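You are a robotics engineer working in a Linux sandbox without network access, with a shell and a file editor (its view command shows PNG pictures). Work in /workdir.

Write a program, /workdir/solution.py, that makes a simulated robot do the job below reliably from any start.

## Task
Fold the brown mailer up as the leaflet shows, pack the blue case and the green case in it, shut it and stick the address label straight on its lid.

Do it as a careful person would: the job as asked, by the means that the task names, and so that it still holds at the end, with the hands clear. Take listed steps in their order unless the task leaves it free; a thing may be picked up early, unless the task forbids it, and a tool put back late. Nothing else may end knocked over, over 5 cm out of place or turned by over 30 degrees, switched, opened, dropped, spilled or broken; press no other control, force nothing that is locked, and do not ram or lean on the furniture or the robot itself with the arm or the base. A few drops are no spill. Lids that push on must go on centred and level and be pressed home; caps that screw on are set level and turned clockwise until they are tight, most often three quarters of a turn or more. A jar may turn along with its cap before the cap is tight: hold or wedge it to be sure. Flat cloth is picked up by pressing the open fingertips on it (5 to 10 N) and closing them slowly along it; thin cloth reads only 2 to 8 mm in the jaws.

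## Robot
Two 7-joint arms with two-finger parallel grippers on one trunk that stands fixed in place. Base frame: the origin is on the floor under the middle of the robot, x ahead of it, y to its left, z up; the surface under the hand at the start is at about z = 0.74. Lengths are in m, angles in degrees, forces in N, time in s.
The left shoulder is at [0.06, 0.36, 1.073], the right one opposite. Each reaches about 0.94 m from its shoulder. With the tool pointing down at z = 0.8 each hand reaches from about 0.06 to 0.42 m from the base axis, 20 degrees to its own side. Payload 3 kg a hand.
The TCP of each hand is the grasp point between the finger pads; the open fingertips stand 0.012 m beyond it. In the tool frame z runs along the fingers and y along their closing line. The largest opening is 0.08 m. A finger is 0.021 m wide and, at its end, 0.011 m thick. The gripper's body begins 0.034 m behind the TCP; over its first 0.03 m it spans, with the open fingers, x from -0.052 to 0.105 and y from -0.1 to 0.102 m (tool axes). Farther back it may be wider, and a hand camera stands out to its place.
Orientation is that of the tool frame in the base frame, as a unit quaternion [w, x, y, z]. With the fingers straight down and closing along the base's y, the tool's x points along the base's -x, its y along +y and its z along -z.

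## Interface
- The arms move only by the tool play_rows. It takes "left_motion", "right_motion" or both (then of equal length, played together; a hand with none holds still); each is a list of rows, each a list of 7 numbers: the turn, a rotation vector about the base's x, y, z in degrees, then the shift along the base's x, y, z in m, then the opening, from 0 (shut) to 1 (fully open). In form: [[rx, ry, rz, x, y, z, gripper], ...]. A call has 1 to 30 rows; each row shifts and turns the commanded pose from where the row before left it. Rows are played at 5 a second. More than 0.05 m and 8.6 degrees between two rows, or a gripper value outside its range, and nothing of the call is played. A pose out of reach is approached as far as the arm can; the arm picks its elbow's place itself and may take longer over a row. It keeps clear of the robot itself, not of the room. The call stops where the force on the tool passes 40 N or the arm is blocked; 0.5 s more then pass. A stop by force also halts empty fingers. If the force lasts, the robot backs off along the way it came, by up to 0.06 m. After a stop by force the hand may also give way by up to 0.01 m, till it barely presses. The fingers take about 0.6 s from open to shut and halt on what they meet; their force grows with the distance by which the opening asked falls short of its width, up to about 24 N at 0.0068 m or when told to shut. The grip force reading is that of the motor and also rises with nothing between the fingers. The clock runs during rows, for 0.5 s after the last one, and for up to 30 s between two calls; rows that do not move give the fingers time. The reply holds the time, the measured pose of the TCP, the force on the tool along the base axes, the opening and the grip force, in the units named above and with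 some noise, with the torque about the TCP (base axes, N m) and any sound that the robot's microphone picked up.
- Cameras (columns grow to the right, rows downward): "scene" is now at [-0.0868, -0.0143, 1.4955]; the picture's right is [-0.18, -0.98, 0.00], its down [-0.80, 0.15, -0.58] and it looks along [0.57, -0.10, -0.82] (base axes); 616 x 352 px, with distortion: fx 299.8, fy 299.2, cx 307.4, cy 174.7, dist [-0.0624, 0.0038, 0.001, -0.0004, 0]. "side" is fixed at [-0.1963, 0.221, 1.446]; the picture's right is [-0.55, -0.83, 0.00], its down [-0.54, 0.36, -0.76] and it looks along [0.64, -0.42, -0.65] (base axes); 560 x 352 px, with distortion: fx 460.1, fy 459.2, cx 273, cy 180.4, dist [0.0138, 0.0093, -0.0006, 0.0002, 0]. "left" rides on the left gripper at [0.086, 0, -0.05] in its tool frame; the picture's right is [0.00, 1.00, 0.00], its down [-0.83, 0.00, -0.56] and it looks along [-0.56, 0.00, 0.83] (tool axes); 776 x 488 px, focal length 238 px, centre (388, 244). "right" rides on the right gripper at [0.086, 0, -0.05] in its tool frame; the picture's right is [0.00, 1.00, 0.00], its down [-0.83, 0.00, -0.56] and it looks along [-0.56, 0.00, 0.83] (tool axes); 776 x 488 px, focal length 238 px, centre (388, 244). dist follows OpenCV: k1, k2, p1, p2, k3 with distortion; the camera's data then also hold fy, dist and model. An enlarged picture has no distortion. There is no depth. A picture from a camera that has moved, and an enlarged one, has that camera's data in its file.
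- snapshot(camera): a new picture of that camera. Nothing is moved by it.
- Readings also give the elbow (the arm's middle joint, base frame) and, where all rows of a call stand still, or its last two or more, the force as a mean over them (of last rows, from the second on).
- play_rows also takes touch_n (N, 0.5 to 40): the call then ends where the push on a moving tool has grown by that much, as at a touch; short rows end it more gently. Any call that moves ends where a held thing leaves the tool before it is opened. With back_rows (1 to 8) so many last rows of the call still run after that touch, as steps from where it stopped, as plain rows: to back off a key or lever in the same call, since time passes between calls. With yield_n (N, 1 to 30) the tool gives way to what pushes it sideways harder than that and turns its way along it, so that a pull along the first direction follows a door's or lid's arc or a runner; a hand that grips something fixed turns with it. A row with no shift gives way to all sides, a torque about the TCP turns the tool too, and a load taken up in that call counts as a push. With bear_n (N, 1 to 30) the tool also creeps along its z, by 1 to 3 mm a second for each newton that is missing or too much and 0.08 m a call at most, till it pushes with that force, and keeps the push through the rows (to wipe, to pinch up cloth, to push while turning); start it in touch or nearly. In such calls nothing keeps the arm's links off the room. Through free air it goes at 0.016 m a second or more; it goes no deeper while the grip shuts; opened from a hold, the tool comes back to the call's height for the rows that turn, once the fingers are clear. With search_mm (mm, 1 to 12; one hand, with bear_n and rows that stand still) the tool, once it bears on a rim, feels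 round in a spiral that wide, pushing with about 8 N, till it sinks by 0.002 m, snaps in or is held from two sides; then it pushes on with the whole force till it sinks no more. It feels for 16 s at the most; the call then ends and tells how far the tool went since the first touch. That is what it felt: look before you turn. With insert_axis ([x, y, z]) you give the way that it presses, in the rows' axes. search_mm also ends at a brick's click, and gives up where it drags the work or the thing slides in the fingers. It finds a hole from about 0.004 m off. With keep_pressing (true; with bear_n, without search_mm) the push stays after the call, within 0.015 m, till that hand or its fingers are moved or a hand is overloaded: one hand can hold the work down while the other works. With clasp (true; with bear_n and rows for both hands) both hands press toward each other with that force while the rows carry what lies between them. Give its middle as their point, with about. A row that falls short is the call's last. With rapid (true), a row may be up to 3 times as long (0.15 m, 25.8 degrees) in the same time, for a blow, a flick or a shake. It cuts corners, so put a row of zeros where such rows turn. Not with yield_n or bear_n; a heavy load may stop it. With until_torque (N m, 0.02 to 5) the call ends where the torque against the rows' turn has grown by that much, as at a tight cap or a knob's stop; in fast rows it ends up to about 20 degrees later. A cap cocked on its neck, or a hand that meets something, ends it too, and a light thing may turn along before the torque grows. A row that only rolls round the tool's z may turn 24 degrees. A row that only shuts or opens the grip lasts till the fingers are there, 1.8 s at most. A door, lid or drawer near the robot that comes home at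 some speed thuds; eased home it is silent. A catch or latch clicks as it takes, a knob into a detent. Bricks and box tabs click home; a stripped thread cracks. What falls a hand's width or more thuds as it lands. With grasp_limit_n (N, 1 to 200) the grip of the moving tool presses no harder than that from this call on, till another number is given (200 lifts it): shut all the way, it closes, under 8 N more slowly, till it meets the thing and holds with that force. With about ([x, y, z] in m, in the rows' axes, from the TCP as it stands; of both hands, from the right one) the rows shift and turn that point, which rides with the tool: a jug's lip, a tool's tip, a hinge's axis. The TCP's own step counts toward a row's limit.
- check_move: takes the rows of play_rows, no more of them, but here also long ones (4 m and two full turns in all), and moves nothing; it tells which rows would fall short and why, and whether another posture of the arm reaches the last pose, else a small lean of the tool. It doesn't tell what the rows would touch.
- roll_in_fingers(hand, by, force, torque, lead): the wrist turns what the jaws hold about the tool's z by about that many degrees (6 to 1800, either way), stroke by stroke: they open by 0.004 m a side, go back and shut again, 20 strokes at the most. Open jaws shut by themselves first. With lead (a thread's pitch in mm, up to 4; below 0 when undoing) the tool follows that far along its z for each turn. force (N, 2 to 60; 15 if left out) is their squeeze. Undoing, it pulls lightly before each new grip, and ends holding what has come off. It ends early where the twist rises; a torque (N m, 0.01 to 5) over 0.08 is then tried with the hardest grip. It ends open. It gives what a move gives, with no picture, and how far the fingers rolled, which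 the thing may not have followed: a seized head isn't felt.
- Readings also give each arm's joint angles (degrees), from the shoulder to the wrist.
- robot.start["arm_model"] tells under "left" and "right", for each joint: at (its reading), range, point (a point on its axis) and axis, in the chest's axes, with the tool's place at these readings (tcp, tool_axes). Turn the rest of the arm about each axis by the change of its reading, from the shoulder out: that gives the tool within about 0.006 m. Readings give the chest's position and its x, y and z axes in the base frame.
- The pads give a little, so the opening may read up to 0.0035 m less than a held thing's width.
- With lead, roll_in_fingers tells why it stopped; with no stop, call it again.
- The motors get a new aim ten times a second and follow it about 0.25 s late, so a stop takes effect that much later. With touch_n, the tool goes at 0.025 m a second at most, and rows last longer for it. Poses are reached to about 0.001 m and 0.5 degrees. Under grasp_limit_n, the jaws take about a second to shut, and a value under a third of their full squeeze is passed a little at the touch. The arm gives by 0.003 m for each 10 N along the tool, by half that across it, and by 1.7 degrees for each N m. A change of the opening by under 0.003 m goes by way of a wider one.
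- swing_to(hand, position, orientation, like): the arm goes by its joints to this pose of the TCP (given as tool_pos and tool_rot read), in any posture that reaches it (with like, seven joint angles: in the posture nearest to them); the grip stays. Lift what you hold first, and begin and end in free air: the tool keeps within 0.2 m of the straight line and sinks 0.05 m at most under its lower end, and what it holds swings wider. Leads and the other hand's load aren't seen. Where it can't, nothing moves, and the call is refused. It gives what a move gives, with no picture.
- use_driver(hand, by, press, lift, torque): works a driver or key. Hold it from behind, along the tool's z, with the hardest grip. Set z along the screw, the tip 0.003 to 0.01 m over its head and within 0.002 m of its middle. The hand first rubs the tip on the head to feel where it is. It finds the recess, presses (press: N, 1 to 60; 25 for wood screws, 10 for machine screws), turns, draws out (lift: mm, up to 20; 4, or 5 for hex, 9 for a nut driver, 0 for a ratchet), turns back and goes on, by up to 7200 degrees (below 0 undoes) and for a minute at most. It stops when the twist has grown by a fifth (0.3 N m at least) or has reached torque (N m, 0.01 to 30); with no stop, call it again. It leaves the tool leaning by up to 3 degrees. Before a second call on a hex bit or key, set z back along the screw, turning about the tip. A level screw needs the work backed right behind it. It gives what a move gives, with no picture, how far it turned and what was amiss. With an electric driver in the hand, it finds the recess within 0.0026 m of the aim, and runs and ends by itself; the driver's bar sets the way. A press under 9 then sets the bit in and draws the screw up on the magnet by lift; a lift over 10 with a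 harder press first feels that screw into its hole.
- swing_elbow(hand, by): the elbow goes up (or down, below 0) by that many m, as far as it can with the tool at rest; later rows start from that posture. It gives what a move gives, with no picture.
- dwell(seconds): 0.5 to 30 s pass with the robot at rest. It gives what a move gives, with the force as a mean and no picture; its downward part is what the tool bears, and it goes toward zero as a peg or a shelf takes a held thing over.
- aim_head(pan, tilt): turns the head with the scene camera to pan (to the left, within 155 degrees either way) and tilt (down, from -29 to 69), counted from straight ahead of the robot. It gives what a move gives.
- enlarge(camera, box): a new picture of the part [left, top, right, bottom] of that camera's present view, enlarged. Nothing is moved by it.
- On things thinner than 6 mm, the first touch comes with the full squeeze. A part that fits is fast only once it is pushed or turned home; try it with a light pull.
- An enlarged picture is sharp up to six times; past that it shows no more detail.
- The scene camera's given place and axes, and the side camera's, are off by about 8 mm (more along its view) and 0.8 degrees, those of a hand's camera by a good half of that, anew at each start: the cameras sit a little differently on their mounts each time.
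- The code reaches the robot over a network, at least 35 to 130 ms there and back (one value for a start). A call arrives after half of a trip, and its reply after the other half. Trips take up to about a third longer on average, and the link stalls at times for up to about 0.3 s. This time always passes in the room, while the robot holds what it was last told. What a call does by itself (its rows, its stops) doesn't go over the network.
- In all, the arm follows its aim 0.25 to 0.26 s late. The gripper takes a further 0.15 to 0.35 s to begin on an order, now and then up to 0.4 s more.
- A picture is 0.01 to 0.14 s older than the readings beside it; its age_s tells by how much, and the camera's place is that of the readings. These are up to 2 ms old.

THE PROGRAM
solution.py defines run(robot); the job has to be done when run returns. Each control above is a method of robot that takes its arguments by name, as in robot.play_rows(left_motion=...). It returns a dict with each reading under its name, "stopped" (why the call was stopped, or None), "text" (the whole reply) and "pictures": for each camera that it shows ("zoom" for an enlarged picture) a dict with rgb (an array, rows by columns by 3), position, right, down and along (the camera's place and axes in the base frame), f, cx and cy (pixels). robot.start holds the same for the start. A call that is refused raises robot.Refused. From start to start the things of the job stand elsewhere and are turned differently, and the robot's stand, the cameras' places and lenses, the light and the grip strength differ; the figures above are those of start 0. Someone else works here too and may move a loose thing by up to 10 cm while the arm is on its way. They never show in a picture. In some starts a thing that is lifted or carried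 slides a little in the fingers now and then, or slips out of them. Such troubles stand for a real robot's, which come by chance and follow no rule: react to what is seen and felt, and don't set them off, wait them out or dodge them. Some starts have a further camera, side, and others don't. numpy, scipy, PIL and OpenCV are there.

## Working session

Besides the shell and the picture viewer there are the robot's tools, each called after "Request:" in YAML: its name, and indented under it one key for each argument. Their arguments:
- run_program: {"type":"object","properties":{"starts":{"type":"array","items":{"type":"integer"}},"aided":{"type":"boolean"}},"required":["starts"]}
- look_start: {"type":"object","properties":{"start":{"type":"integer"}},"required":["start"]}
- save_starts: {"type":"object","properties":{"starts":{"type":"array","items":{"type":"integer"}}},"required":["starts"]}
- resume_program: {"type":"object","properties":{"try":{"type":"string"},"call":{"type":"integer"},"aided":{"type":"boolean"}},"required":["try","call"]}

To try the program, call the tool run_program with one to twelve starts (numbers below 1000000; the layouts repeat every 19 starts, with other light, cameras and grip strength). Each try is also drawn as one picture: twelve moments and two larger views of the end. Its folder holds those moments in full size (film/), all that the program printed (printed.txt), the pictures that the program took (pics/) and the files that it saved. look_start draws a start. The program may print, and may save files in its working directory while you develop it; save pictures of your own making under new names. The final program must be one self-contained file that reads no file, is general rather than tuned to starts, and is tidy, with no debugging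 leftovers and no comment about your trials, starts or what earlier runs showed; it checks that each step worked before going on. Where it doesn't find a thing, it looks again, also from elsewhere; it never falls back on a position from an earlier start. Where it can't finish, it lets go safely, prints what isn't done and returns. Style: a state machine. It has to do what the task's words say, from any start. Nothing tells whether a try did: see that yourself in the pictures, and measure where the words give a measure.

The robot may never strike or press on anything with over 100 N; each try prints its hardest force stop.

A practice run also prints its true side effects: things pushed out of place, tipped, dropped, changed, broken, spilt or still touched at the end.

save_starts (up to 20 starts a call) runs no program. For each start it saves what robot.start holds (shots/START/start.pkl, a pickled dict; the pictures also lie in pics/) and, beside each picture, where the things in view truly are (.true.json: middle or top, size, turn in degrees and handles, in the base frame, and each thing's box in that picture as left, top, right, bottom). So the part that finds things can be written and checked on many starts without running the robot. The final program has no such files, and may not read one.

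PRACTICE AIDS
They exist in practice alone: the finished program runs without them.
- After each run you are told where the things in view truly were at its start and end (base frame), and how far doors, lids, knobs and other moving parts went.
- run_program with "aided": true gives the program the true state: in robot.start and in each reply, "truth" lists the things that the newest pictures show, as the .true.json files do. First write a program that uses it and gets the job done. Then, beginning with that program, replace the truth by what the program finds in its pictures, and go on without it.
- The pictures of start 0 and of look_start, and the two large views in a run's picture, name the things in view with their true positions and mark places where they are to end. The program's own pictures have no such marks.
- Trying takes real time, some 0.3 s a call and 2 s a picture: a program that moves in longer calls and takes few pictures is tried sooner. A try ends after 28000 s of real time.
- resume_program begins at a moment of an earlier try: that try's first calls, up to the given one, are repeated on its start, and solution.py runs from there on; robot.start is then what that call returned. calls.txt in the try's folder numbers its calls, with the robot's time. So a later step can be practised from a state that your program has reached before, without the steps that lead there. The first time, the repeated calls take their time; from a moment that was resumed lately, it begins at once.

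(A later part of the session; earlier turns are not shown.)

```bash
cd /workdir/dev; cat core.py; cat fold.py
```

```text
import re
from contextlib import suppress
from dataclasses import dataclass
from enum import Enum
from functools import partial
from itertools import cycle, product

import cv2
import numpy as np
from scipy.linalg import block_diag
from scipy.optimize import least_squares
from scipy.spatial.transform import Rotation

MM = 1e-3
UP = np.array([0.0, 0.0, 1.0])
HANDS = ("left", "right")
TABLE = 0.74
FULL_OPENING = 80.0
TIP = 12.0      # mm from the TCP to the fingertips
GIVE = 0.3      # mm by which the arm gives for each newton along the tool
FINGER = 11.0   # mm, thickness of a fingertip


class Trouble(Exception):
    """A step did not go as it should."""


class Lost(Trouble):
    """A thing is not seen."""


# ---------------------------------------------------------------- geometry

def vec(*values):
    return np.array(values, float)


def unit(v):
    return np.asarray(v, float) / np.linalg.norm(v)


def cos(degrees):
    return np.cos(np.radians(degrees))


def sin(degrees):
    return np.sin(np.radians(degrees))


def wrap(degrees, period=360):
    return (degrees + period / 2) % period - period / 2


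def turn(axis, degrees):
    return Rotation.from_rotvec(unit(axis) * degrees, degrees=True).as_matrix()


def turn_between(start, end):
    return Rotation.from_matrix(end @ start.T).as_rotvec(degrees=True)


@dataclass
class Pose:
    """A hand: its TCP (m), its axes and its opening (mm)."""
    p: np.ndarray
    R: np.ndarray
    width: float

    def shifted(self, by):
        return Pose(self.p + by, self.R, self.width)

    def raised(self, mm):
        return self.shifted(UP * mm * MM)

    def backed(self, mm):
        return self.shifted(-self.R[:, 2] * mm * MM)

    def opened(self, width):
        return Pose(self.p, self.R, width)

    def turned(self, axis, degrees, about):
        R = turn(axis, degrees)
        return Pose(about + R @ (self.p - about), R @ self.R, self.width)


@dataclass
class Site:
    """Axes on the table, in mm. With side = -1, x is mirrored, so one path serves both ends of the mailer."""
    origin: np.ndarray
    yaw: float
    side: int = 1

    def facing(self, side):
        return Site(self.origin, self.yaw, side)

    def vector(self, v):
        return turn(UP, self.yaw) @ (np.asarray(v, float) * [self.side, 1, 1])

    def point(self, at):
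        return self.origin + self.vector(at) * MM

    def components(self, v):
        return (turn(UP, self.yaw).T @ v) * [self.side, 1, 1]

    def local(self, p):
        return self.components(p - self.origin) / MM

    def grip(self, at, along, camera, width, toward=None, by=0.0):
        """The pose with the fingers along `along` and the fingertips' middle at `at`.

        With `toward`, it is the point `by` mm to that side on the closing line that lies at `at`.
        """
        z = unit(self.vector(along))
        y = unit(np.cross(z, self.vector(camera)))
        p = self.point(at) - z * TIP * MM
        if toward is not None:
            p = p - y * np.sign(y @ self.vector(toward)) * by * MM
        return Pose(p, np.column_stack([np.cross(y, z), y, z]), width)


DOWN, FRONT, BACK, INWARD, OUTWARD = vec(0, 0, -1), vec(0, -1, 0), vec(0, 1, 0), vec(-1, 0, 0), vec(1, 0, 0)


def leaning(toward, degrees):
    """The fingers' direction for a hand that leans over to that side."""
    return DOWN * cos(degrees) - unit(toward) * sin(degrees)


# ---------------------------------------------------------------- motion

class Hands:
    """Plays paths of poses and keeps track of what each hand was last told."""

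    def __init__(self, robot):
        self.robot = robot
        self.reply = robot.start if "left_tool_pos" in robot.start else robot.dwell(seconds=0.5)
        self.aim = {hand: self.measured(hand) for hand in HANDS}
        self.arms = {hand: Arm(hand, robot.start["arm_model"][hand], self.reply) for hand in HANDS}
        self.heard = ""

    def measured(self, hand):
        w, x, y, z = self.reply[hand + "_tool_rot"]
        return Pose(np.array(self.reply[hand + "_tool_pos"]), Rotation.from_quat([x, y, z, w]).as_matrix(),
                    self.width(hand))

    def width(self, hand):
        return float(np.clip(self.reply[hand + "_gripper_width"] / MM, 0, FULL_OPENING))

    def force(self, hand):
        return np.array(self.reply[hand + "_force"])

    def torque(self, hand):
        return np.array(self.reply[hand + "_ft_torque"])

    def joints(self, hand):
        return np.radians(self.reply[hand + "_joint angles"])

    def take_over(self, hand):
        self.aim[hand] = self.measured(hand).opened(self.aim[hand].width)

    def steps(self, paths, step, swing):
        """Cuts the hands' paths into equally many steps of at most `step` mm and `swing` degrees."""
        poses = {hand: [self.aim[hand]] for hand in paths}
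        for goals in zip(*paths.values()):
            legs = [(done, done[-1], goal, turn_between(done[-1].R, goal.R)) for done, goal in zip(poses.values(), goals)]
            size = max(max(np.linalg.norm(goal.p - last.p) / MM / step, np.linalg.norm(spin) / swing) for _, last, goal, spin in legs)
            count = max(1, int(np.ceil(size - 1e-6)))
            for done, last, goal, spin in legs:
                done += [Pose(last.p + (goal.p - last.p) * part, Rotation.from_rotvec(spin * part, degrees=True).as_matrix() @ last.R, goal.width)
                         for part in np.arange(1, count + 1) / count]
        return poses

    def fell_short(self):
        misses = re.findall(r"short by ([\d.]+) m and ([\d.]+) degrees", self.reply["text"])
        return "out of reach" in self.reply["text"] and (not misses or any(float(way) > 3 * MM or float(angle) > 2 for way, angle in misses))

    def play(self, paths, step=45, swing=8, rest=0, patience=4, **options):
        """Plays the hands' paths together. Returns why they were stopped, or None.

        Card that shifts in the fingers stops a call as if it had been dropped; `patience` is how often to go on then.
        """
        poses = {hand: path + path[-1:] * rest for hand, path in self.steps(paths, step, swing).items()}
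        for first in range(0, len(next(iter(poses.values()))) - 1, 30):
            parts = {hand: path[first:first + 31] for hand, path in poses.items()}
            rows = {hand + "_motion": [np.r_[turn_between(a.R, b.R), b.p - a.p, np.clip(b.width / FULL_OPENING, 0, 1)].tolist()
                                       for a, b in zip(part, part[1:])] for hand, part in parts.items()}
            self.reply = self.robot.play_rows(**rows, **options)
            self.heard += self.reply["text"]
            for hand, part in parts.items():
                self.aim[hand] = part[-1].shifted(self.aim[hand].p - part[0].p)
            stopped = self.reply["stopped"]
            if stopped or self.fell_short():
                for hand in HANDS:
                    self.take_over(hand)
                row = re.search(r"in row (\d+)", stopped or "")
                if row and "left the tool" in stopped and patience:
                    return self.play({hand: path[first + int(row[1]):] for hand, path in poses.items()}, patience=patience - 1, **options)
                return stopped or "out of reach"
            for hand in paths if "bear_n" in options else ():
                aim = self.aim[hand]
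                axis = vec(*options.get("insert_axis", aim.R[:, 2]))
                crept = (self.measured(hand).p - aim.p - GIVE * MM * self.force(hand)) @ axis
                self.aim[hand] = aim.shifted(axis * crept)
        return None

    def move_both(self, paths, **options):
        """Plays paths that have to run to their end."""
        stopped = self.play(paths, **options)
        if stopped:
            raise Trouble(f"the {' and '.join(paths)} hand was stopped: {stopped}")

    def move(self, hand, *path, **options):
        self.move_both({hand: path}, **options)

    def swing(self, hand, pose, *later):
        """Goes to a pose by the joints, into a posture from which the hand can go straight on through the later poses."""
        arm, other = self.arms[hand], HANDS[hand == "left"]
        outward, now = vec(0, 1 if hand == "left" else -1, 0), self.joints(hand)
        room = min(-3, arm.wall_gap(now) - 5), min(35, arm.gap(now, self.arms[other], self.joints(other)) - 5)

        def clear(way, gap=room[1]):
            return way is not None and all(arm.wall_gap(q) > room[0] and arm.gap(q, self.arms[other], self.joints(other)) > gap for q in way)

        for _, posture in arm.postures([pose, *later]):
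            for aside in (0, 0.07, -0.07, 0.14, -0.14, 0.21):
                goal = pose.shifted(outward * aside)
                level = Pose(goal.p, self.aim[hand].R, self.aim[hand].width)
                last_leg = arm.follow(posture, [goal])
                if not clear(last_leg, 0):
                    continue
                if not clear(np.linspace(now, last_leg[-1], 12)):
                    first_leg = arm.follow(now, [level])
                    if not clear(first_leg, 0) or not clear(np.linspace(first_leg[-1], last_leg[-1], 12)):
                        continue
                    self.move(hand, level)
                    now = self.joints(hand)
                if self.swing_to(hand, goal, last_leg[-1]):
                    return self.move(hand, pose) if aside else None
        raise Trouble(f"the {hand} hand finds no way to its place")

    def swing_to(self, hand, pose, angles):
        x, y, z, w = Rotation.from_matrix(pose.R).as_quat()
        try:
            self.reply = self.robot.swing_to(hand=hand, position=pose.p.tolist(), orientation=[w, x, y, z], like=np.degrees(angles).tolist())
        except self.robot.Refused:
            return False
        self.aim[hand] = pose.opened(self.aim[hand].width)
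        if self.reply["stopped"]:
            self.take_over(hand)
            raise Trouble(f"the {hand} hand was stopped: {self.reply['stopped']}")
        return True


# ---------------------------------------------------------------- the moves of one hand

CRUISE = 240.0  # height of the fingertips on the way
BITE = 22.0     # how far the fingers reach past a flap's edge
ROOF = 118.0    # bend of the tuck while the lid comes down
ROOF_X = 15.0   # where the fingers take the lid
TIPPED = 28.0   # bend of the lid when the fingers take it
NUDGED = 104.0  # how far the lid is pushed to set the back wall upright
DRAGGED = 0.8   # the share of the fingers' way that a dragged blank follows
# the legs of a flap's way up: the slope of the push on its edge, and the flap's angle row by row
GENTLE = ((0, (0.5, 1.2, 2.2, 3.5, 5, 7, 9, 11, 13, 16, 19, 22, 25, 28)), (30, range(31, 47, 3)), (50, range(49, 65, 3)))
BRISK = ((10, (0.7, 2, 4, 7, 11, 16, 22, 29, 36, 43)), (45, (48, 53, 58, 64)))
COAXING = (0.5, 1.2, 2.2, 3.5, 5, 7, 9, 11, 9, 7, 5, 4, 3.3, 3.3)
ROLLING = ((65, 60), (50, 62), (38, 72), (27, 86), (17, 100), (9, 112), (4, 112))  # slopes of the label and of the fingers
SWEEP = ((33, 12), (33, 2), (32, -8), (30, -16), (26, -22), (20, -24), (13, -23), (5, -20), (-4, -18), (-11, -15))


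class Worker:
    """The moves are written for the right hand at the mailer's right end, and mirrored for the left hand."""

    def __init__(self, hands, eyes, hand):
        self.hands, self.eyes, self.hand = hands, eyes, hand
        self.side = 1 if hand == "right" else -1
        self.holding = None

    @property
    def site(self):
        return self.eyes.site.facing(self.side)

    @property
    def aim(self):
        return self.hands.aim[self.hand]

    @property
    def width(self):
        return self.hands.width(self.hand)

    def grip(self, *place):
        return self.site.grip(*place)

    def move(self, *path, **options):
        self.hands.move(self.hand, *path, **options)

    def bear(self, newtons, rest=3, toward=DOWN, **options):
        self.move(self.aim, rest=rest, bear_n=newtons, insert_axis=toward.tolist(), **options)

    def look(self):
        self.eyes.check_mailer()

    def foresee(self, goals, mishaps=()):
        """Tells the eyes which creases are about to be bent; of a pair, the one at this hand's end is meant."""
        self.eyes.foresee({name if name in self.eyes.angles else f"{self.hand} {name}": goal for name, goal in goals.items()}, mishaps)

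    def side_angles(self):
        """The angle of this end's outer wall, and the bend from there to the inner wall."""
        outer, top, inner = (self.eyes.angles[f"{self.hand} {part}"] for part in SIDE_PARTS)
        return outer, top + inner

    @staticmethod
    def overhead(pose):
        return pose.raised(max(0.0, CRUISE + TIP - (pose.p[2] - TABLE) / MM))

    def rise(self, width):
        """Goes up to the cruising height; if the other arm is in the way, it first makes way to its own side."""
        def up():
            return [self.overhead(self.aim), self.overhead(self.aim).opened(width)]

        if self.hands.play({self.hand: up()}):
            self.move(self.aim.shifted(vec(0, -0.08 * self.side, 0)))
            self.move(*up())

    def fly_over(self, pose, *later):
        """Goes to the cruising height over a pose, in a posture that suits the later poses too."""
        self.rise(pose.width)
        self.hands.swing(self.hand, self.overhead(pose), pose, *later, self.overhead((pose, *later)[-1]))

    def travel(self, pose, *later):
        self.fly_over(pose, *later)
        self.move(pose)

    def is_near(self, pose):
        return np.linalg.norm(turn_between(self.aim.R, pose.R)) < 8 and np.linalg.norm(self.aim.p - pose.p) < 0.2

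    def approach(self, pose, *later):
        """Goes straight to a pose if the hand is already turned for it, else by way of the cruising height."""
        if not self.is_near(pose):
            self.fly_over(pose, *later)
        self.move(pose)

    def rest(self, ahead=0.43, aside=0.34):
        """Waits beside the work, with the camera looking at it."""
        self.let_go()
        pose = Site(vec(ahead, -aside * self.side, TABLE), -90, self.side).grip((0, 0, 270), DOWN, vec(1, -1, 0), FULL_OPENING)
        if np.linalg.norm(self.aim.p - pose.p) > 0.01 or np.linalg.norm(turn_between(self.aim.R, pose.R)) > 3:
            self.fly_over(pose)

    def draw_off(self):
        """Loosens the fingers and takes them out of whatever they were doing."""
        self.hands.take_over(self.hand)
        self.holding = None
        loose = self.aim.opened(min(FULL_OPENING, self.width + 8))
        for pose in (loose, loose.backed(50), loose.backed(50).raised(30)):
            self.hands.play({self.hand: [pose]}, step=12, rest=1, grasp_limit_n=200)

    def land(self, pose):
        """Comes down to just over a pose and feels for the surface."""
        self.move(pose.raised(3), step=4, rest=2)
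        self.bear(4, rest=5)

    # ---- holding

    HOLDS = {"base": ((70, 50, CARD + 4.4), leaning(OUTWARD, 30), OUTWARD, 76),
             "flap": ((143, 0, CARD + 4.4), leaning(OUTWARD, 30), OUTWARD, 68),
< truncated lines 367-618 >
...turn self.grip((x, -10, z), DOWN, FRONT, width)

        def clicked():
            return "click" in self.hands.heard[before:]

        before = len(self.hands.heard)
        self.move(*[jaws(x, 23, width) for x, width in ((72, 31), (75, 24), (78, 17), (79, 13))])
        for squeeze in (3, 6, 3):
            self.move(jaws(80, 23, 0), rest=1)
            self.move(self.aim, rest=4, grasp_limit_n=squeeze)
            self.hands.play({self.hand: [jaws(80, 18, 0)]}, step=2)
            for palm in (10, 18, 26):
                if self.hands.play({self.hand: [self.aim]}, rest=5, bear_n=palm, insert_axis=DOWN.tolist()) or palm > 15 and clicked():
                    break
            self.hands.play({self.hand: [self.aim.opened(15)]}, rest=2, grasp_limit_n=200)
            self.move(jaws(80, 23, 15))
            if clicked():
                break
        self.move(jaws(76, 23, 36), rest=1)
        self.move(jaws(66, 30, 60), jaws(62, 55, 70), jaws(62, 80, 70), step=10)
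        return clicked()

    # ---- cases

    def take_case(self, last_seen, find, offset, *later):
        """Grips a case that far from its middle and lifts it. `find` looks for it and gives its site."""
        def jaws(case, z, width=72):
            return case.grip((offset, 0, z), DOWN, OUTWARD, width)

        self.fly_over(jaws(last_seen, 0), *later)
        self.move(self.overhead(jaws(find(), 0)))
        self.move(jaws(find(), 110))
        case = find()
        self.move(jaws(case, 110), jaws(case, 30))
        self.move(jaws(case, 3), step=10)
        self.move(jaws(case, 3, 0), rest=2)
        self.carry(self.aim.raised(28), step=10)

    def carry(self, *path, step=25):
        self.move(*path, step=step, patience=0)
        if not 46 < self.width < 56:
            raise Trouble("the case is not between the fingers")

    def park_case(self, place, offset):
        def jaws(z, width=0):
            return place.grip((offset, 0, z), DOWN, OUTWARD, width)

        self.carry(jaws(31), jaws(16))
        self.move(jaws(4), step=4, patience=0)
        self.move(jaws(4, 72), rest=1)
        self.move(jaws(110, 72))

    def pack_case(self):
        """Lowers the held case between the walls; the hand's body nudges the lid back."""
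        def jaws(y, z, width=0, x=0):
            return self.grip((x, y, z), leaning(FRONT, 10), OUTWARD, width)

        self.carry(self.aim.raised(55), jaws(-60, 86, x=170), jaws(-60, 86))
        with suppress(Lost):
            self.look()
        self.foresee({"lid": -14})
        self.carry(jaws(-55, 84), jaws(3, 80), jaws(3, 70), step=8)
        self.move(jaws(3, 52), step=4, patience=0)
        self.move(jaws(3, 52, 57), rest=2)
        self.move(jaws(3, 76, 57), jaws(-55, 84, 57), jaws(-55, 130, 57), step=15)

    # ---- lid

    def fold_wing(self):
        """Sweeps a wing of the lid round with one finger, then squeezes it flat on the lid."""
        along = leaning(OUTWARD, 67)

        def finger(x, y):
            return self.grip((WING_X + x, y, 104), along, UP, 56, FRONT, (56 + FINGER) / 2)

        def jaws(x, y, width):
            return self.grip((WING_X + x, y, 104), along, UP, width)

        def start():
            back, lid = self.eyes.slopes()
            return finger(35, WALL_Y + WALL * cos(back) + 50 * cos(lid) + 24)

        self.approach(start().backed(45))
        self.look()
        self.move(start())
        self.foresee({"lid wing": 98, "lid": 0})
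        self.move(*[finger(*at) for at in ((35, 50), (35, 30), (34, 12), (30, 0))], step=9)
        self.move(*[finger(*at) for at in ((20, -4), (8, -2), (-8, 4), (-19, 14), (-26, 22))], step=7)
        self.move(*[jaws(-26, y, width) for y, width in ((50, 42), (47, 28), (45, 14), (45, 0))], rest=3)
        self.move(*[jaws(*at) for at in ((-26, 42, 26), (-22, 38, 48), (-10, 32, 70), (10, 32, 76))], step=6)
        self.move(self.aim.backed(65))

    def crease_tuck(self):
        """Pinches the tuck of the open lid and bends it forward about its crease."""
        def jaws(slope, lean, width=0):
            reach = TUCK - BITE
            return self.grip((36, WALL_Y + (WALL + LID) * cos(slope) - reach * sin(lean), HINGE_Z + (WALL + LID) * sin(slope) + reach * cos(lean)),
                             leaning(FRONT, lean), OUTWARD, width)

        def slope():
            back, lid = self.eyes.slopes()
            return (WALL * back + LID * lid) / (WALL + LID)

        self.travel(jaws(slope(), 0, 80).raised(50), jaws(56, 66), jaws(78, 38))
        self.look()
        self.move(jaws(slope(), 0, 80).raised(50), jaws(slope(), 0, 80), step=20)
        self.pinch("tuck flap")
        taut = dict(bear_n=3, insert_axis=self.site.vector((0, cos(62), sin(62))).tolist())
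        way = [jaws(*stage) for stage in zip(np.linspace(slope(), 56, 10), np.linspace(0, 66, 10))]
        self.foresee({"tuck flap": 52, "lid": 5})
        self.move(*way, swing=4, **taut)
        self.move(jaws(64, 48), jaws(74, 40), jaws(78, 38))
        self.move(jaws(78, 38, 36), rest=1)
        self.move(self.aim.backed(45))

    @staticmethod
    def on_lid(back, lid, out=LID, tuck=0, on_tuck=0):
        """A point on the outside of the lid or its tuck; `back` and `lid` are the slopes of back wall and lid."""
        def along(angle):
            return vec(0, cos(angle), sin(angle))

        return vec(ROOF_X, WALL_Y, HINGE_Z) + WALL * along(back) + out * along(lid) + on_tuck * along(lid + tuck) + HINGE_Z * along(lid + tuck - 90)

    def roof_points(self, back, lid, tuck):
        """Where one fingertip touches the tuck, clear of the front wall, and the other the lid."""
        return self.on_lid(back, lid, LID, tuck, min(30, self.on_lid(back, lid)[2] - RIM_Z - 7)), self.on_lid(back, lid, LID - 42)

    def astride(self, front, rear):
        return self.grip((front + rear) / 2, np.cross(rear - front, OUTWARD), OUTWARD, np.linalg.norm(rear - front))

    def reopen_lid(self):
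        """Pushes a half-shut lid back by the tuck's edge, so that it can be shut anew."""
        def pad(lid, gap=0):
            edge = self.on_lid(self.eyes.slopes()[0], lid, LID, self.eyes.angles["tuck flap"], TUCK)
            return self.grip(edge + FRONT * gap + DOWN * 16, DOWN, OUTWARD, FULL_OPENING, FRONT, FULL_OPENING / 2)

        self.travel(pad(self.eyes.slopes()[1], 14).raised(60), pad(64))
        self.look()
        slope = self.eyes.slopes()[1]
        self.foresee({"lid": 15})
        self.move(pad(slope, 14).raised(60), pad(slope, 14), *map(pad, np.linspace(slope, 64, 9)), step=12)
        self.move(pad(80, 5), pad(100, 10), pad(115, 14), pad(115, 14).raised(60), step=20)

    def tip_lid(self):
        """Pushes the lid forward by its tuck and bends the tuck in, till both lie between the fingertips. Returns their slopes."""
        def roof(lid, tuck):
            return self.astride(*self.roof_points(back, lid, tuck))

        def pushing(lid, tuck, width=56):
            return self.grip(self.roof_points(back, lid, tuck)[0], leaning(BACK, 22), OUTWARD, width, FRONT, width / 2)

        back = 88
        self.travel(pushing(90, 45).raised(70), roof(115, 110), roof(155, ROOF), self.astride(vec(ROOF_X, -56, 76), vec(ROOF_X, 0, 61)))
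        self.look()
        (back, lid), tuck = self.eyes.slopes(), self.eyes.angles["tuck flap"]
        tipped = max(lid + 3, back + TIPPED)
        self.move(pushing(lid - 8, tuck).raised(45), pushing(lid - 8, tuck).raised(8))
        self.foresee({"lid": tipped - back, "back wall": back, "tuck flap": 90})
        early = ((lid - 2, tuck), (max(lid, tipped - 8), tuck + 8), (tipped - 2, tuck + 18))
        self.move(*[pushing(*stage) for stage in early], step=7)
        self.move(*[pushing(tipped, bend, width) for bend, width in zip(np.linspace(tuck + 24, 104, 4), (56, 54, 52, 50))], step=5)
        self.move(roof(tipped, 110), roof(tipped + 3, ROOF), rest=2)
        return back, tipped + 3

    def tuck_in(self, back, lid):
        """Takes the lid down till the tuck is behind the front wall; the front finger then makes way, and the other presses it home."""
        def released(lid, front):
            return self.astride(vec(ROOF_X, *front), self.roof_points(back, lid, 90)[1])

        self.foresee({"lid": 180 - back}, {"tuck flap": -10})
        slopes = np.linspace(lid, 164, 18)
        way = [self.roof_points(back, *stage) for stage in zip(slopes, np.interp(slopes, [150, 164], [ROOF, 108]))]
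        self.move(*[self.astride(*points) for points in way], step=5, swing=3)
        self.move(*[released(*stage) for stage in zip(np.linspace(164, 169, 6), np.linspace(way[-1][0][1:], (-54, 74), 6))], step=4, swing=3)
        self.move(*[released(slope, (-54, 74)) for slope in (173, 177)], step=3, swing=3)
        self.bear(10, rest=8)
        self.move(self.aim.raised(15), step=4)
        self.move(self.aim.raised(60))

    def press_lid(self):
        """Presses the lid home near its front edge."""
        def tips(lid):
            return self.grip(self.on_lid(self.eyes.slopes()[0], lid, LID - 20), DOWN, OUTWARD, 0)

        self.travel(tips(self.eyes.slopes()[1]).raised(40), tips(180))
        self.look()
        self.foresee({"lid": 180 - self.eyes.slopes()[0], "tuck flap": 88})
        self.move(tips(180).raised(40), step=10)
        self.hands.play({self.hand: [tips(180).raised(3)]}, step=3, touch_n=12)
        self.bear(16, rest=10)
        self.move(self.aim.raised(15), step=4)
        self.move(self.aim.raised(60))

    # ---- label

    @staticmethod
    def pad_at(site, y, z, beyond, pitch, skew, width):
        """The pose in which the point `beyond` mm past the near fingertip lies at (0, y, z); `skew` swings the hand to the left."""
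        across, down = vec(0, sin(pitch), cos(pitch)), vec(0, cos(pitch), -sin(pitch))
        return site.grip(vec(0, y, z) - beyond * down, turn(across, -skew) @ down, INWARD, width, -across, width / 2)

    def take_label(self, find):
        """Bends the label's free end up with one pad, pinches it and peels it off. Returns the hand's skew."""
        arm = self.hands.arms[self.hand]

        def lifted(label, skew, angle=0, width=60):
            return self.pad_at(label, -LABEL_THIRD * (0.5 + cos(angle)), FEEDER_Z + LABEL_THIRD * sin(angle), -15, 60, skew, width)

        def beside(label, skew):
            return lifted(label, skew).shifted(lifted(label, skew, 0, 44).p - lifted(label, skew).p)

        def way(skew):
            return [beside(label, skew).backed(30).raised(45), beside(label, skew), lifted(label, skew).raised(90)]

        label = find()
        skew = min((0, 10, 20, 30, 40), key=lambda skew: arm.effort(way(skew)) + arm.effort(self.label_way(skew)) + skew / 100)
        self.rise(60)
        self.hands.swing(self.hand, *way(skew))
        self.move(beside(find(), skew).backed(30).raised(10))
        label = find()
        self.move(beside(label, skew).backed(25), beside(label, skew), step=8, rest=1)
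        for angle, width in ((0, 44), (20, 30), (40, 16), (60, 0)):
            self.move(lifted(label, skew, angle, width), rest=1, patience=0)
        self.move(*[self.aim.shifted(label.vector(by) * MM) for by in ((0, 4, 22), (0, 10, 60))], step=5, patience=0)
        return skew

    def over_lid(self, skew, slope, pitch=60):
        """The pose in which the held label's far end is at its place on the lid, and the label rises from there at that slope."""
        return self.pad_at(self.eyes.label_place(), LABEL_THIRD * (1.5 - 2 * cos(slope)), RIM_Z + 2 * LABEL_THIRD * sin(slope), 7, pitch, skew, 0)

    def label_way(self, skew):
        first, last = (self.over_lid(skew, *ROLLING[end]) for end in (0, -1))
        return [first.raised(70), first, last, last.raised(170)]

    def lay_label(self, skew):
        """Rolls the label down on the lid from its far end, pins it with one finger and draws the other off the glue."""
        def open_to(width, staying, rest):
            """Opens the fingers while the far one (1) or the near one (-1) stays where it is."""
            shift = -staying * across * (width - self.aim.width) / 2 * MM
            self.move(self.aim.shifted(shift).opened(width), rest=rest, bear_n=8, insert_axis=DOWN.tolist())

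        self.move(self.aim.shifted(vec(0, 0.04, 0.03)), patience=0)
        self.hands.swing(self.hand, *self.label_way(skew))
        with suppress(Lost):
            self.look()
        self.move(self.over_lid(skew, *ROLLING[0]).raised(20), step=15, patience=0)
        self.look()
        self.move(*[self.over_lid(skew, *stage) for stage in ROLLING], step=4, swing=4, patience=0)
        self.bear(3, rest=6)
        self.bear(8, rest=4)
        across = self.site.vector((0, sin(ROLLING[-1][1]), cos(ROLLING[-1][1])))
        for width in (3.5, 10):
            open_to(width, -1, 7)
        for width in (16, 22, 30, 38, 48, 60):
            open_to(width, 1, 2)
        self.move(self.aim.raised(40), step=5)

    def press_label(self, label):
        """Presses the label down all over with the shut fingertips."""
        for y in (0, -LABEL_THIRD, LABEL_THIRD):
            for x in (-12, 12):
                pose = label.grip((x, y, RIM_Z), DOWN, OUTWARD, 0)
                self.approach(pose.raised(25))
                self.land(pose)
                self.bear(10)
                self.move(pose.raised(25))
        self.move(self.aim.raised(60))


def drag(hands, eyes, places, shift, by):
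    """Presses shut fingertips on the blank at these places from its middle, and shifts and turns them about it."""
    middle = eyes.site.point(MIDDLE)
    poses = {worker.hand: Site(middle + place, 0).grip((0, 0, CARD), DOWN, vec(0, -worker.side, 0), 0) for worker, place in places.items()}
    if not all(worker.is_near(poses[worker.hand]) for worker in places):
        for worker in places:
            worker.rise(0)
        for worker in places:
            worker.fly_over(poses[worker.hand])
    hands.move_both({hand: [pose.raised(90)] for hand, pose in poses.items()})
    eyes.check_mailer()
    if np.linalg.norm(eyes.site.point(MIDDLE) - middle) > 20 * MM:
        return
    hands.move_both({hand: [pose.raised(16)] for hand, pose in poses.items()}, step=25)
    hands.move_both({hand: [pose.raised(3)] for hand, pose in poses.items()}, step=4, rest=2)
    hands.move_both({hand: [hands.aim[hand]] for hand in poses}, rest=5, bear_n=4)
    pressed = np.array([worker.aim.p for worker in places])
    hands.play({worker.hand: [worker.aim.shifted(shift * part + turn(UP, by * part) @ place - place) for part in np.linspace(0, 1, 9)]
                for worker, place in places.items()}, step=3, bear_n=8)
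    went = np.linalg.norm([worker.aim.p for worker in places] - pressed, axis=1).sum()
    part = DRAGGED * went / sum(np.linalg.norm(shift + turn(UP, by) @ place - place) for place in places.values())
    eyes.foresee_move(middle, shift * part, by * part)
    hands.move_both({hand: [hands.aim[hand].raised(90)] for hand in poses})
    eyes.check_mailer()
```

```bash
cd /workdir/dev; sed -n 108,372p fold.py
```

```text
        """Comes down to just over a pose and feels for the surface."""
        self.move(pose.raised(3), step=4, rest=2)
        self.bear(4, rest=5)

    # ---- holding

    HOLDS = {"base": ((70, 50, CARD + 4.4), leaning(OUTWARD, 30), OUTWARD, 76),
             "flap": ((143, 0, CARD + 4.4), leaning(OUTWARD, 30), OUTWARD, 68),
             "wall": ((68, -6, RIM_Z + 7), leaning(OUTWARD, 70) * cos(9) + BACK * sin(9), leaning(OUTWARD, 160), 46),
             "wall's front": ((68, -23, RIM_Z + 7), leaning(OUTWARD, 70) * cos(9) + BACK * sin(9), leaning(OUTWARD, 160), 20),
             "wall's edge": ((78, 0, RIM_Z + 8.6), leaning(OUTWARD, 80), UP, 52)}

    def hold(self, part):
        """Pins the mailer down with the fingertips, unless they already do."""
        if self.holding == part and self.hands.force(self.hand)[2] > 12:
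            return
        place, again = self.HOLDS[part], self.holding == part
        self.let_go()
        if not again:
            self.fly_over(self.grip(*place))
            self.look()
            self.move(self.overhead(self.off(part, self.grip(*place))))
        self.move(self.off(part, self.grip(*place)))
        self.look()
        self.move(self.grip(*place).raised(16))
        self.holding = part
        self.land(self.grip(*place))
        self.bear(12, rest=2)
        self.bear(24, rest=4, keep_pressing=True)

    @staticmethod
    def off(part, pose):
        """Where the hand comes down to a hold, or goes up from it, clear of the lid's wing."""
        return pose.raised(18).backed(20 if part == "wall's edge" else 40)

    def let_go(self):
        part, self.holding = self.holding, None
        if part:
            self.move(self.aim.raised(18), self.off(part, self.aim))

    def draw(self, goal):
        """Presses both fingertips on the flat side flap and draws the mailer to that site."""
        def tips(site, z=CARD):
            return site.facing(self.side).grip((168, 0, z), DOWN, OUTWARD, 54)

        self.travel(tips(self.site, 90), tips(self.site), tips(goal))
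        self.look()
        self.move(tips(self.site, 20), step=25)
        self.land(tips(self.site))
        self.bear(9)
        start, end, pressed = tips(self.site), tips(goal), self.aim
        self.hands.play({self.hand: [Pose(pressed.p + (end.p - start.p) / DRAGGED, end.R, end.width)]}, step=3, swing=1, bear_n=9)
        self.eyes.foresee_move(pressed.p, (self.aim.p - pressed.p) * DRAGGED, turn_between(pressed.R, self.aim.R)[2] * DRAGGED)
        self.move(self.aim.raised(90))
        self.look()

    # ---- front and back walls

    def seat_pad(self, beside, inward, newtons):
        """Feels for the table beside a flap, then for the flap's edge, and presses one pad against it."""
        self.land(beside)
        support = self.hands.force(self.hand)[2]
        self.move(self.aim.raised(GIVE * support + 0.5) if support > 2 else beside.raised(-2), rest=1)
        for _ in range(4):
            before = self.hands.measured(self.hand).p
            self.bear(3.5, rest=6, toward=inward)
            if (self.hands.measured(self.hand).p - before) @ inward < 1.2 * MM:
                break
        for seating in (9, 2.5) if support > 2 else ():
            self.bear(seating, rest=4)
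        self.bear(newtons, rest=4, toward=inward)
        return self.aim

    def raise_flap(self, flap, newtons, lift=GENTLE, coax=False):
        """Stands a flat flap up with one pad pressed against its edge, so that it stays half raised.

        A flap that was pressed flat gives the pad little hold. Coaxed up a little and let down gently, it stays just off the table.
        """
        length = flap.length

        def beside():
            return self.grip(flap.at(length + 7, 1), leaning(flap.outward, 4), OUTWARD if flap.outward[1] else FRONT, 60, flap.outward, 30)

        def arc(angle, beyond=0.0):
            radius = length + beyond
            return start.raised(radius * sin(angle)).shifted(inward * (length - radius * cos(angle)) * MM)

        self.approach(beside().raised(45), beside(), beside().raised(length).shifted(self.site.vector(-flap.outward) * length * MM))
        self.look()
        self.move(beside().raised(17))
        self.foresee(flap.raised)
        inward = self.site.vector(-flap.outward)
        if coax:
            start = self.seat_pad(beside(), inward, 5)
            self.move(*map(arc, COAXING), bear_n=5, insert_axis=inward.tolist())
            self.move(self.aim.shifted(-inward * 4 * MM), step=1.5)
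        start = self.seat_pad(beside(), inward, newtons)
        for slope, angles in lift:
            push = inward * cos(slope) - UP * sin(slope)
            self.move(*map(arc, angles), bear_n=newtons, insert_axis=push.tolist())
            crept = self.aim.p - arc(angles[-1]).p
            if crept @ push > 10 * MM:
                return self.move(self.aim.raised(25).shifted(-inward * 15 * MM))
            start = start.shifted(crept)
        self.move(arc(74, -1), arc(84, -1), step=6)
        self.move(arc(70, 5), arc(55, 14), arc(55, 14).raised(15), step=20)

    def pinch_tuck(self, *later):
        """Stands the half-raised tuck up with one pad and pinches it."""
        def pad(out, up, width=60):
            return self.grip((8, TUCK_Y + out, up + HINGE_Z), leaning(OUTWARD, 10), OUTWARD, width, BACK, width / 2)

        self.travel(pad(TUCK + 6, 70), pad(TUCK + 6, 4), *later)
        self.look()
        self.foresee({"tuck flap": 40})
        self.move(pad(TUCK + 6, 20))
        self.move(pad(TUCK + 6, 4), pad(TUCK - 2, 4), step=5)
        self.move(*[pad(TUCK * cos(a) - 1, TUCK * sin(a) - low) for a, low in ((26, 14), (34, 14), (42, 14), (50, 15), (60, 18))], step=5)
        self.move(*[pad(out, TUCK - BITE, width) for out, width in ((17, 52), (13, 44), (9, 36), (6, 28), (4, 20), (3, 12), (1, 2))], step=6)
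        self.pinch("tuck flap")

    def pinch(self, name):
        self.move(self.aim.opened(0), rest=1)
        if not 0.5 < self.width < 5:
            raise Trouble(f"the {name} is not between the fingers")

    def draw_back_wall(self):
        """Draws lid and back wall over the base by the tuck, so that the wall stays standing."""
        def drawn(angle, radius=WALL + LID + 1):
            lean, reach = np.interp(angle, [70, 155], [0, 10]), TUCK - BITE - HINGE_Z
            return self.grip((8, WALL_Y + radius * cos(angle) - reach * sin(lean), HINGE_Z + radius * sin(angle) + reach * cos(lean)),
                             turn(OUTWARD, lean) @ leaning(OUTWARD, 10), OUTWARD, 0)

        self.pinch_tuck(drawn(80), drawn(150), drawn(84))
        self.foresee({"back wall": 68, "lid": 8, "tuck flap": 0})
        self.move(*[drawn(a) for a in range(10, 151, 10)], step=20, rest=1)
        self.move(*[drawn(a, WALL + LID) for a in (135, 120, 100, 84)], step=30)
        self.move(self.aim.opened(40), rest=1)
        self.move(self.aim.raised(45))

    def outside(self, end, out, up, x=32):
        """The fingers' sides that far outside the crease of the back wall (`end` is 1) or of the front wall (-1)."""
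        lean = np.interp(out, [-12, 2], [8, 22]) if end > 0 else 8
        return self.grip((x, end * (WALL_Y + 9 + out), up), leaning(BACK * end, lean), BACK * end, 10)

    def on_wall(self, end, angle, radius=42, x=32):
        return self.outside(end, radius * cos(angle) + HINGE_Z * sin(angle), HINGE_Z + radius * sin(angle) - HINGE_Z * cos(angle), x)

    def crease_wall(self, end):
        """Pushes the front or back wall far over the base, so that it springs back nearly upright."""
        away = self.outside(end, *((90, 45) if end > 0 else (62, 50)))
        self.travel(away, self.on_wall(end, 149, 52), away)
        self.look()
        ears = {f"{hand} {'back' if end > 0 else 'front'} ear": -14 for hand in HANDS}
        self.foresee(ears | ({"back wall": 82, "lid": 5, "left lid wing": 0, "right lid wing": 0} if end > 0 else {"front wall": 83}))
        way = ((40, 38),) if end > 0 else ((62, 22), (58, 10), (50, 13), (44, 21), (36, 28), (26, 35))
        self.move(*[self.outside(end, *at) for at in way + ((14, 42),)], step=10)
        self.move(*[self.on_wall(end, *at) for at in ((90, 47), (105, 50), (120, 52), (135, 53), (143, 53), (149, 53))], step=8, rest=2)
        self.bear(15)
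        self.bear(30, rest=8)
        self.move(*[self.on_wall(end, a, 52) for a in (140, 120, 100, 80)], self.outside(end, 30, 50), away, step=20)

    def nudge_back_wall(self):
        """Pushes the lid, and the back wall with it, a little past upright; the wall then stays as upright as its crease allows."""
        def tips(slope, out=0):
            return self.grip((32, WALL_Y + 10 + (WALL + LID) * cos(slope) + out, (WALL + LID) * sin(slope)), leaning(BACK, 10), BACK, 10)

        def behind():
            slope = min(self.eyes.slopes())
            return tips(slope, TUCK * cos(slope - 12) + 12)

        self.travel(behind().raised(80), behind(), tips(NUDGED))
        self.look()
        away, slope = behind(), min(self.eyes.slopes())
        self.foresee({"back wall": 85})
        self.move(away.raised(80), away, step=25)
        self.move(*map(tips, np.linspace(slope, NUDGED, 5)), step=10, rest=1)
        self.move(tips(90), tips(80), tips(74), step=10)
        self.move(tips(70).raised(80), step=25)

    def square_front_wall(self):
        """Pushes the front wall upright with the shut fingers."""
        def pad(out):
            return self.grip((10, -WALL_Y - HINGE_Z - out, 42), leaning(FRONT, 15), OUTWARD, 0, BACK, FINGER)

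        self.travel(pad(32).raised(30), pad(0))
        self.look()
        self.move(pad(32), pad(42 * cos(self.eyes.angles["front wall"]) + 2), step=10)
        self.foresee({"front wall": 86})
        self.move(pad(-3), step=2, rest=2)
        self.move(pad(32), pad(32).raised(30), step=15)

    # ---- ears and side walls

    def at_ear(self, end, x, y, width, inner=False):
        """The jaws, or the `inner` finger, that far outside an ear's crease. `end` is 1 at the back, -1 at the front.

        Far in, the hand lies low to pass the lid's wing; far out, it is steeper to keep the wrist over the things on the bench.
        """
        along = leaning(OUTWARD, np.interp(x, [-11, 26], [67.5, 60]))
        return self.grip((EAR_X + x, end * (WALL_Y + 6 + y), 35), along, UP, width, FRONT * end, inner * (width + FINGER) / 2)

    def fold_ear(self, end):
        """Sweeps an ear round with one finger, then squeezes it against its wall."""
        jaws, finger = partial(self.at_ear, end), partial(self.at_ear, end, width=46, inner=True)
        name = "back ear" if end > 0 else "front ear"
        self.approach(jaws(33, -WALL_Y, 46).backed(25), finger(33, 32), jaws(-11, 0, 46))
        self.move(finger(33, 32).backed(25))
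        self.look()
        self.foresee({name: 92})
        self.move(finger(33, 32))
        self.move(*[finger(*at) for at in SWEEP], step=7)
        if np.linalg.norm(self.hands.force(self.hand)) > 12:
            self.foresee({name: 55})
            raise Trouble(f"the {name} is jammed")
        self.move(*[jaws(-11, y, width) for y, width in ((6, 32), (1, 22), (-2, 14), (-3, 6.5))], rest=4)
        self.move(*[jaws(*at) for at in ((-11, -6, 26), (-10, -10, 42), (-4, -12, 52), (10, -12, 52))], step=6)
        self.move(jaws(26, -12, 52), jaws(26, -12, 52).backed(35), step=20)

    def roll_side(self):
        """Rolls a half-raised side flap over the ears with one finger and presses its tab home. Tells whether it clicked."""
        def finger(x, z, width, lean):
            """While it is high, the hand also leans forward to pass the lid's wing."""
            bow = turn(OUTWARD, np.interp(z, [23, 60], [0, 7]))
            return self.grip((x, -10, z), bow @ leaning(OUTWARD, lean), bow @ FRONT, width, INWARD, width / 2 + FINGER)

        def behind(outer, bend, width, lean, off=0):
            """The inner finger behind the inner wall, 16 mm from its edge."""
            inner = outer + bend
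            edge = vec(SIDE_X, HINGE_Z) + (HINGE_Z + off) * vec(sin(inner), -cos(inner))
            edge += sum(length * vec(cos(a), sin(a)) for length, a in ((WALL, outer), (6.7, outer + bend / 2), (59.5, inner)))
            return finger(*edge - 16 * vec(cos(inner), sin(inner)), width, lean)

        def cradle(part, width=42, off=0):
            """The fingers astride a flap that has sprung back from being rolled, that far on its way up."""
            outer, bend = self.side_angles()
            outer = np.interp(part, [0, 1], [np.clip(outer, 40, 84), 84])
            return behind(outer, np.interp(part, [0, 1], [min(bend, 182 - outer), 98]), width, np.interp(outer, [45, 85], [42, 25]), off)

        latched = {"outer wall": 90, "wall top": 95, "inner wall": 85}
        if sum(self.side_angles()) > 115:
            self.travel(cradle(0, 64, 15).raised(40), cradle(1), finger(44, 25, 32, 0))
            self.look()
            self.move(cradle(0, 64, 15).raised(40), cradle(0, 64, 15), cradle(0, 52, 3), *map(cradle, np.linspace(0, 1, 6)), step=7)
            self.foresee(latched)
        else:
            self.travel(finger(208, 80, 0, 8), finger(208, 13, 0, 8), behind(65, 78, 74, 26), finger(44, 25, 32, 0))
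            self.look()
            self.foresee(latched)
            self.move(finger(208, 25, 0, 8), step=25)
            self.move(*[finger(x, z, 0, lean) for x, z, lean in ((208, 13, 8), (199, 13, 11), (193, 19, 14), (186, 27, 16), (177, 34, 17), (166, 40, 17))], step=8)
            self.move(*[behind(*stage) for stage in ((6, 66, 0, 22), (18, 66, 0, 22), (30, 66, 0, 22), (40, 68, 20, 25), (52, 72, 50, 25), (65, 78, 74, 26))], step=12)
            self.move(*[behind(*stage) for stage in ((75, 82, 76, 27), (82, 86, 74, 28), (85, 89, 64, 28), (87, 92, 55, 27), (88, 95, 50, 25))], step=7)
        self.move(*[finger(*stage) for stage in ((33, 50, 46, 19), (34, 40, 42, 12), (38, 31, 38, 6), (44, 25, 32, 0))], step=5)
        return self.latch_side()

    def latch_side(self):
        """Squeezes the two side walls together while the palm presses on them."""
        def jaws(x, z, width):
            return self.grip((x, -10, z), DOWN, FRONT, width)

        def clicked():
            return "click" in self.hands.heard[before:]

        before = len(self.hands.heard)
```

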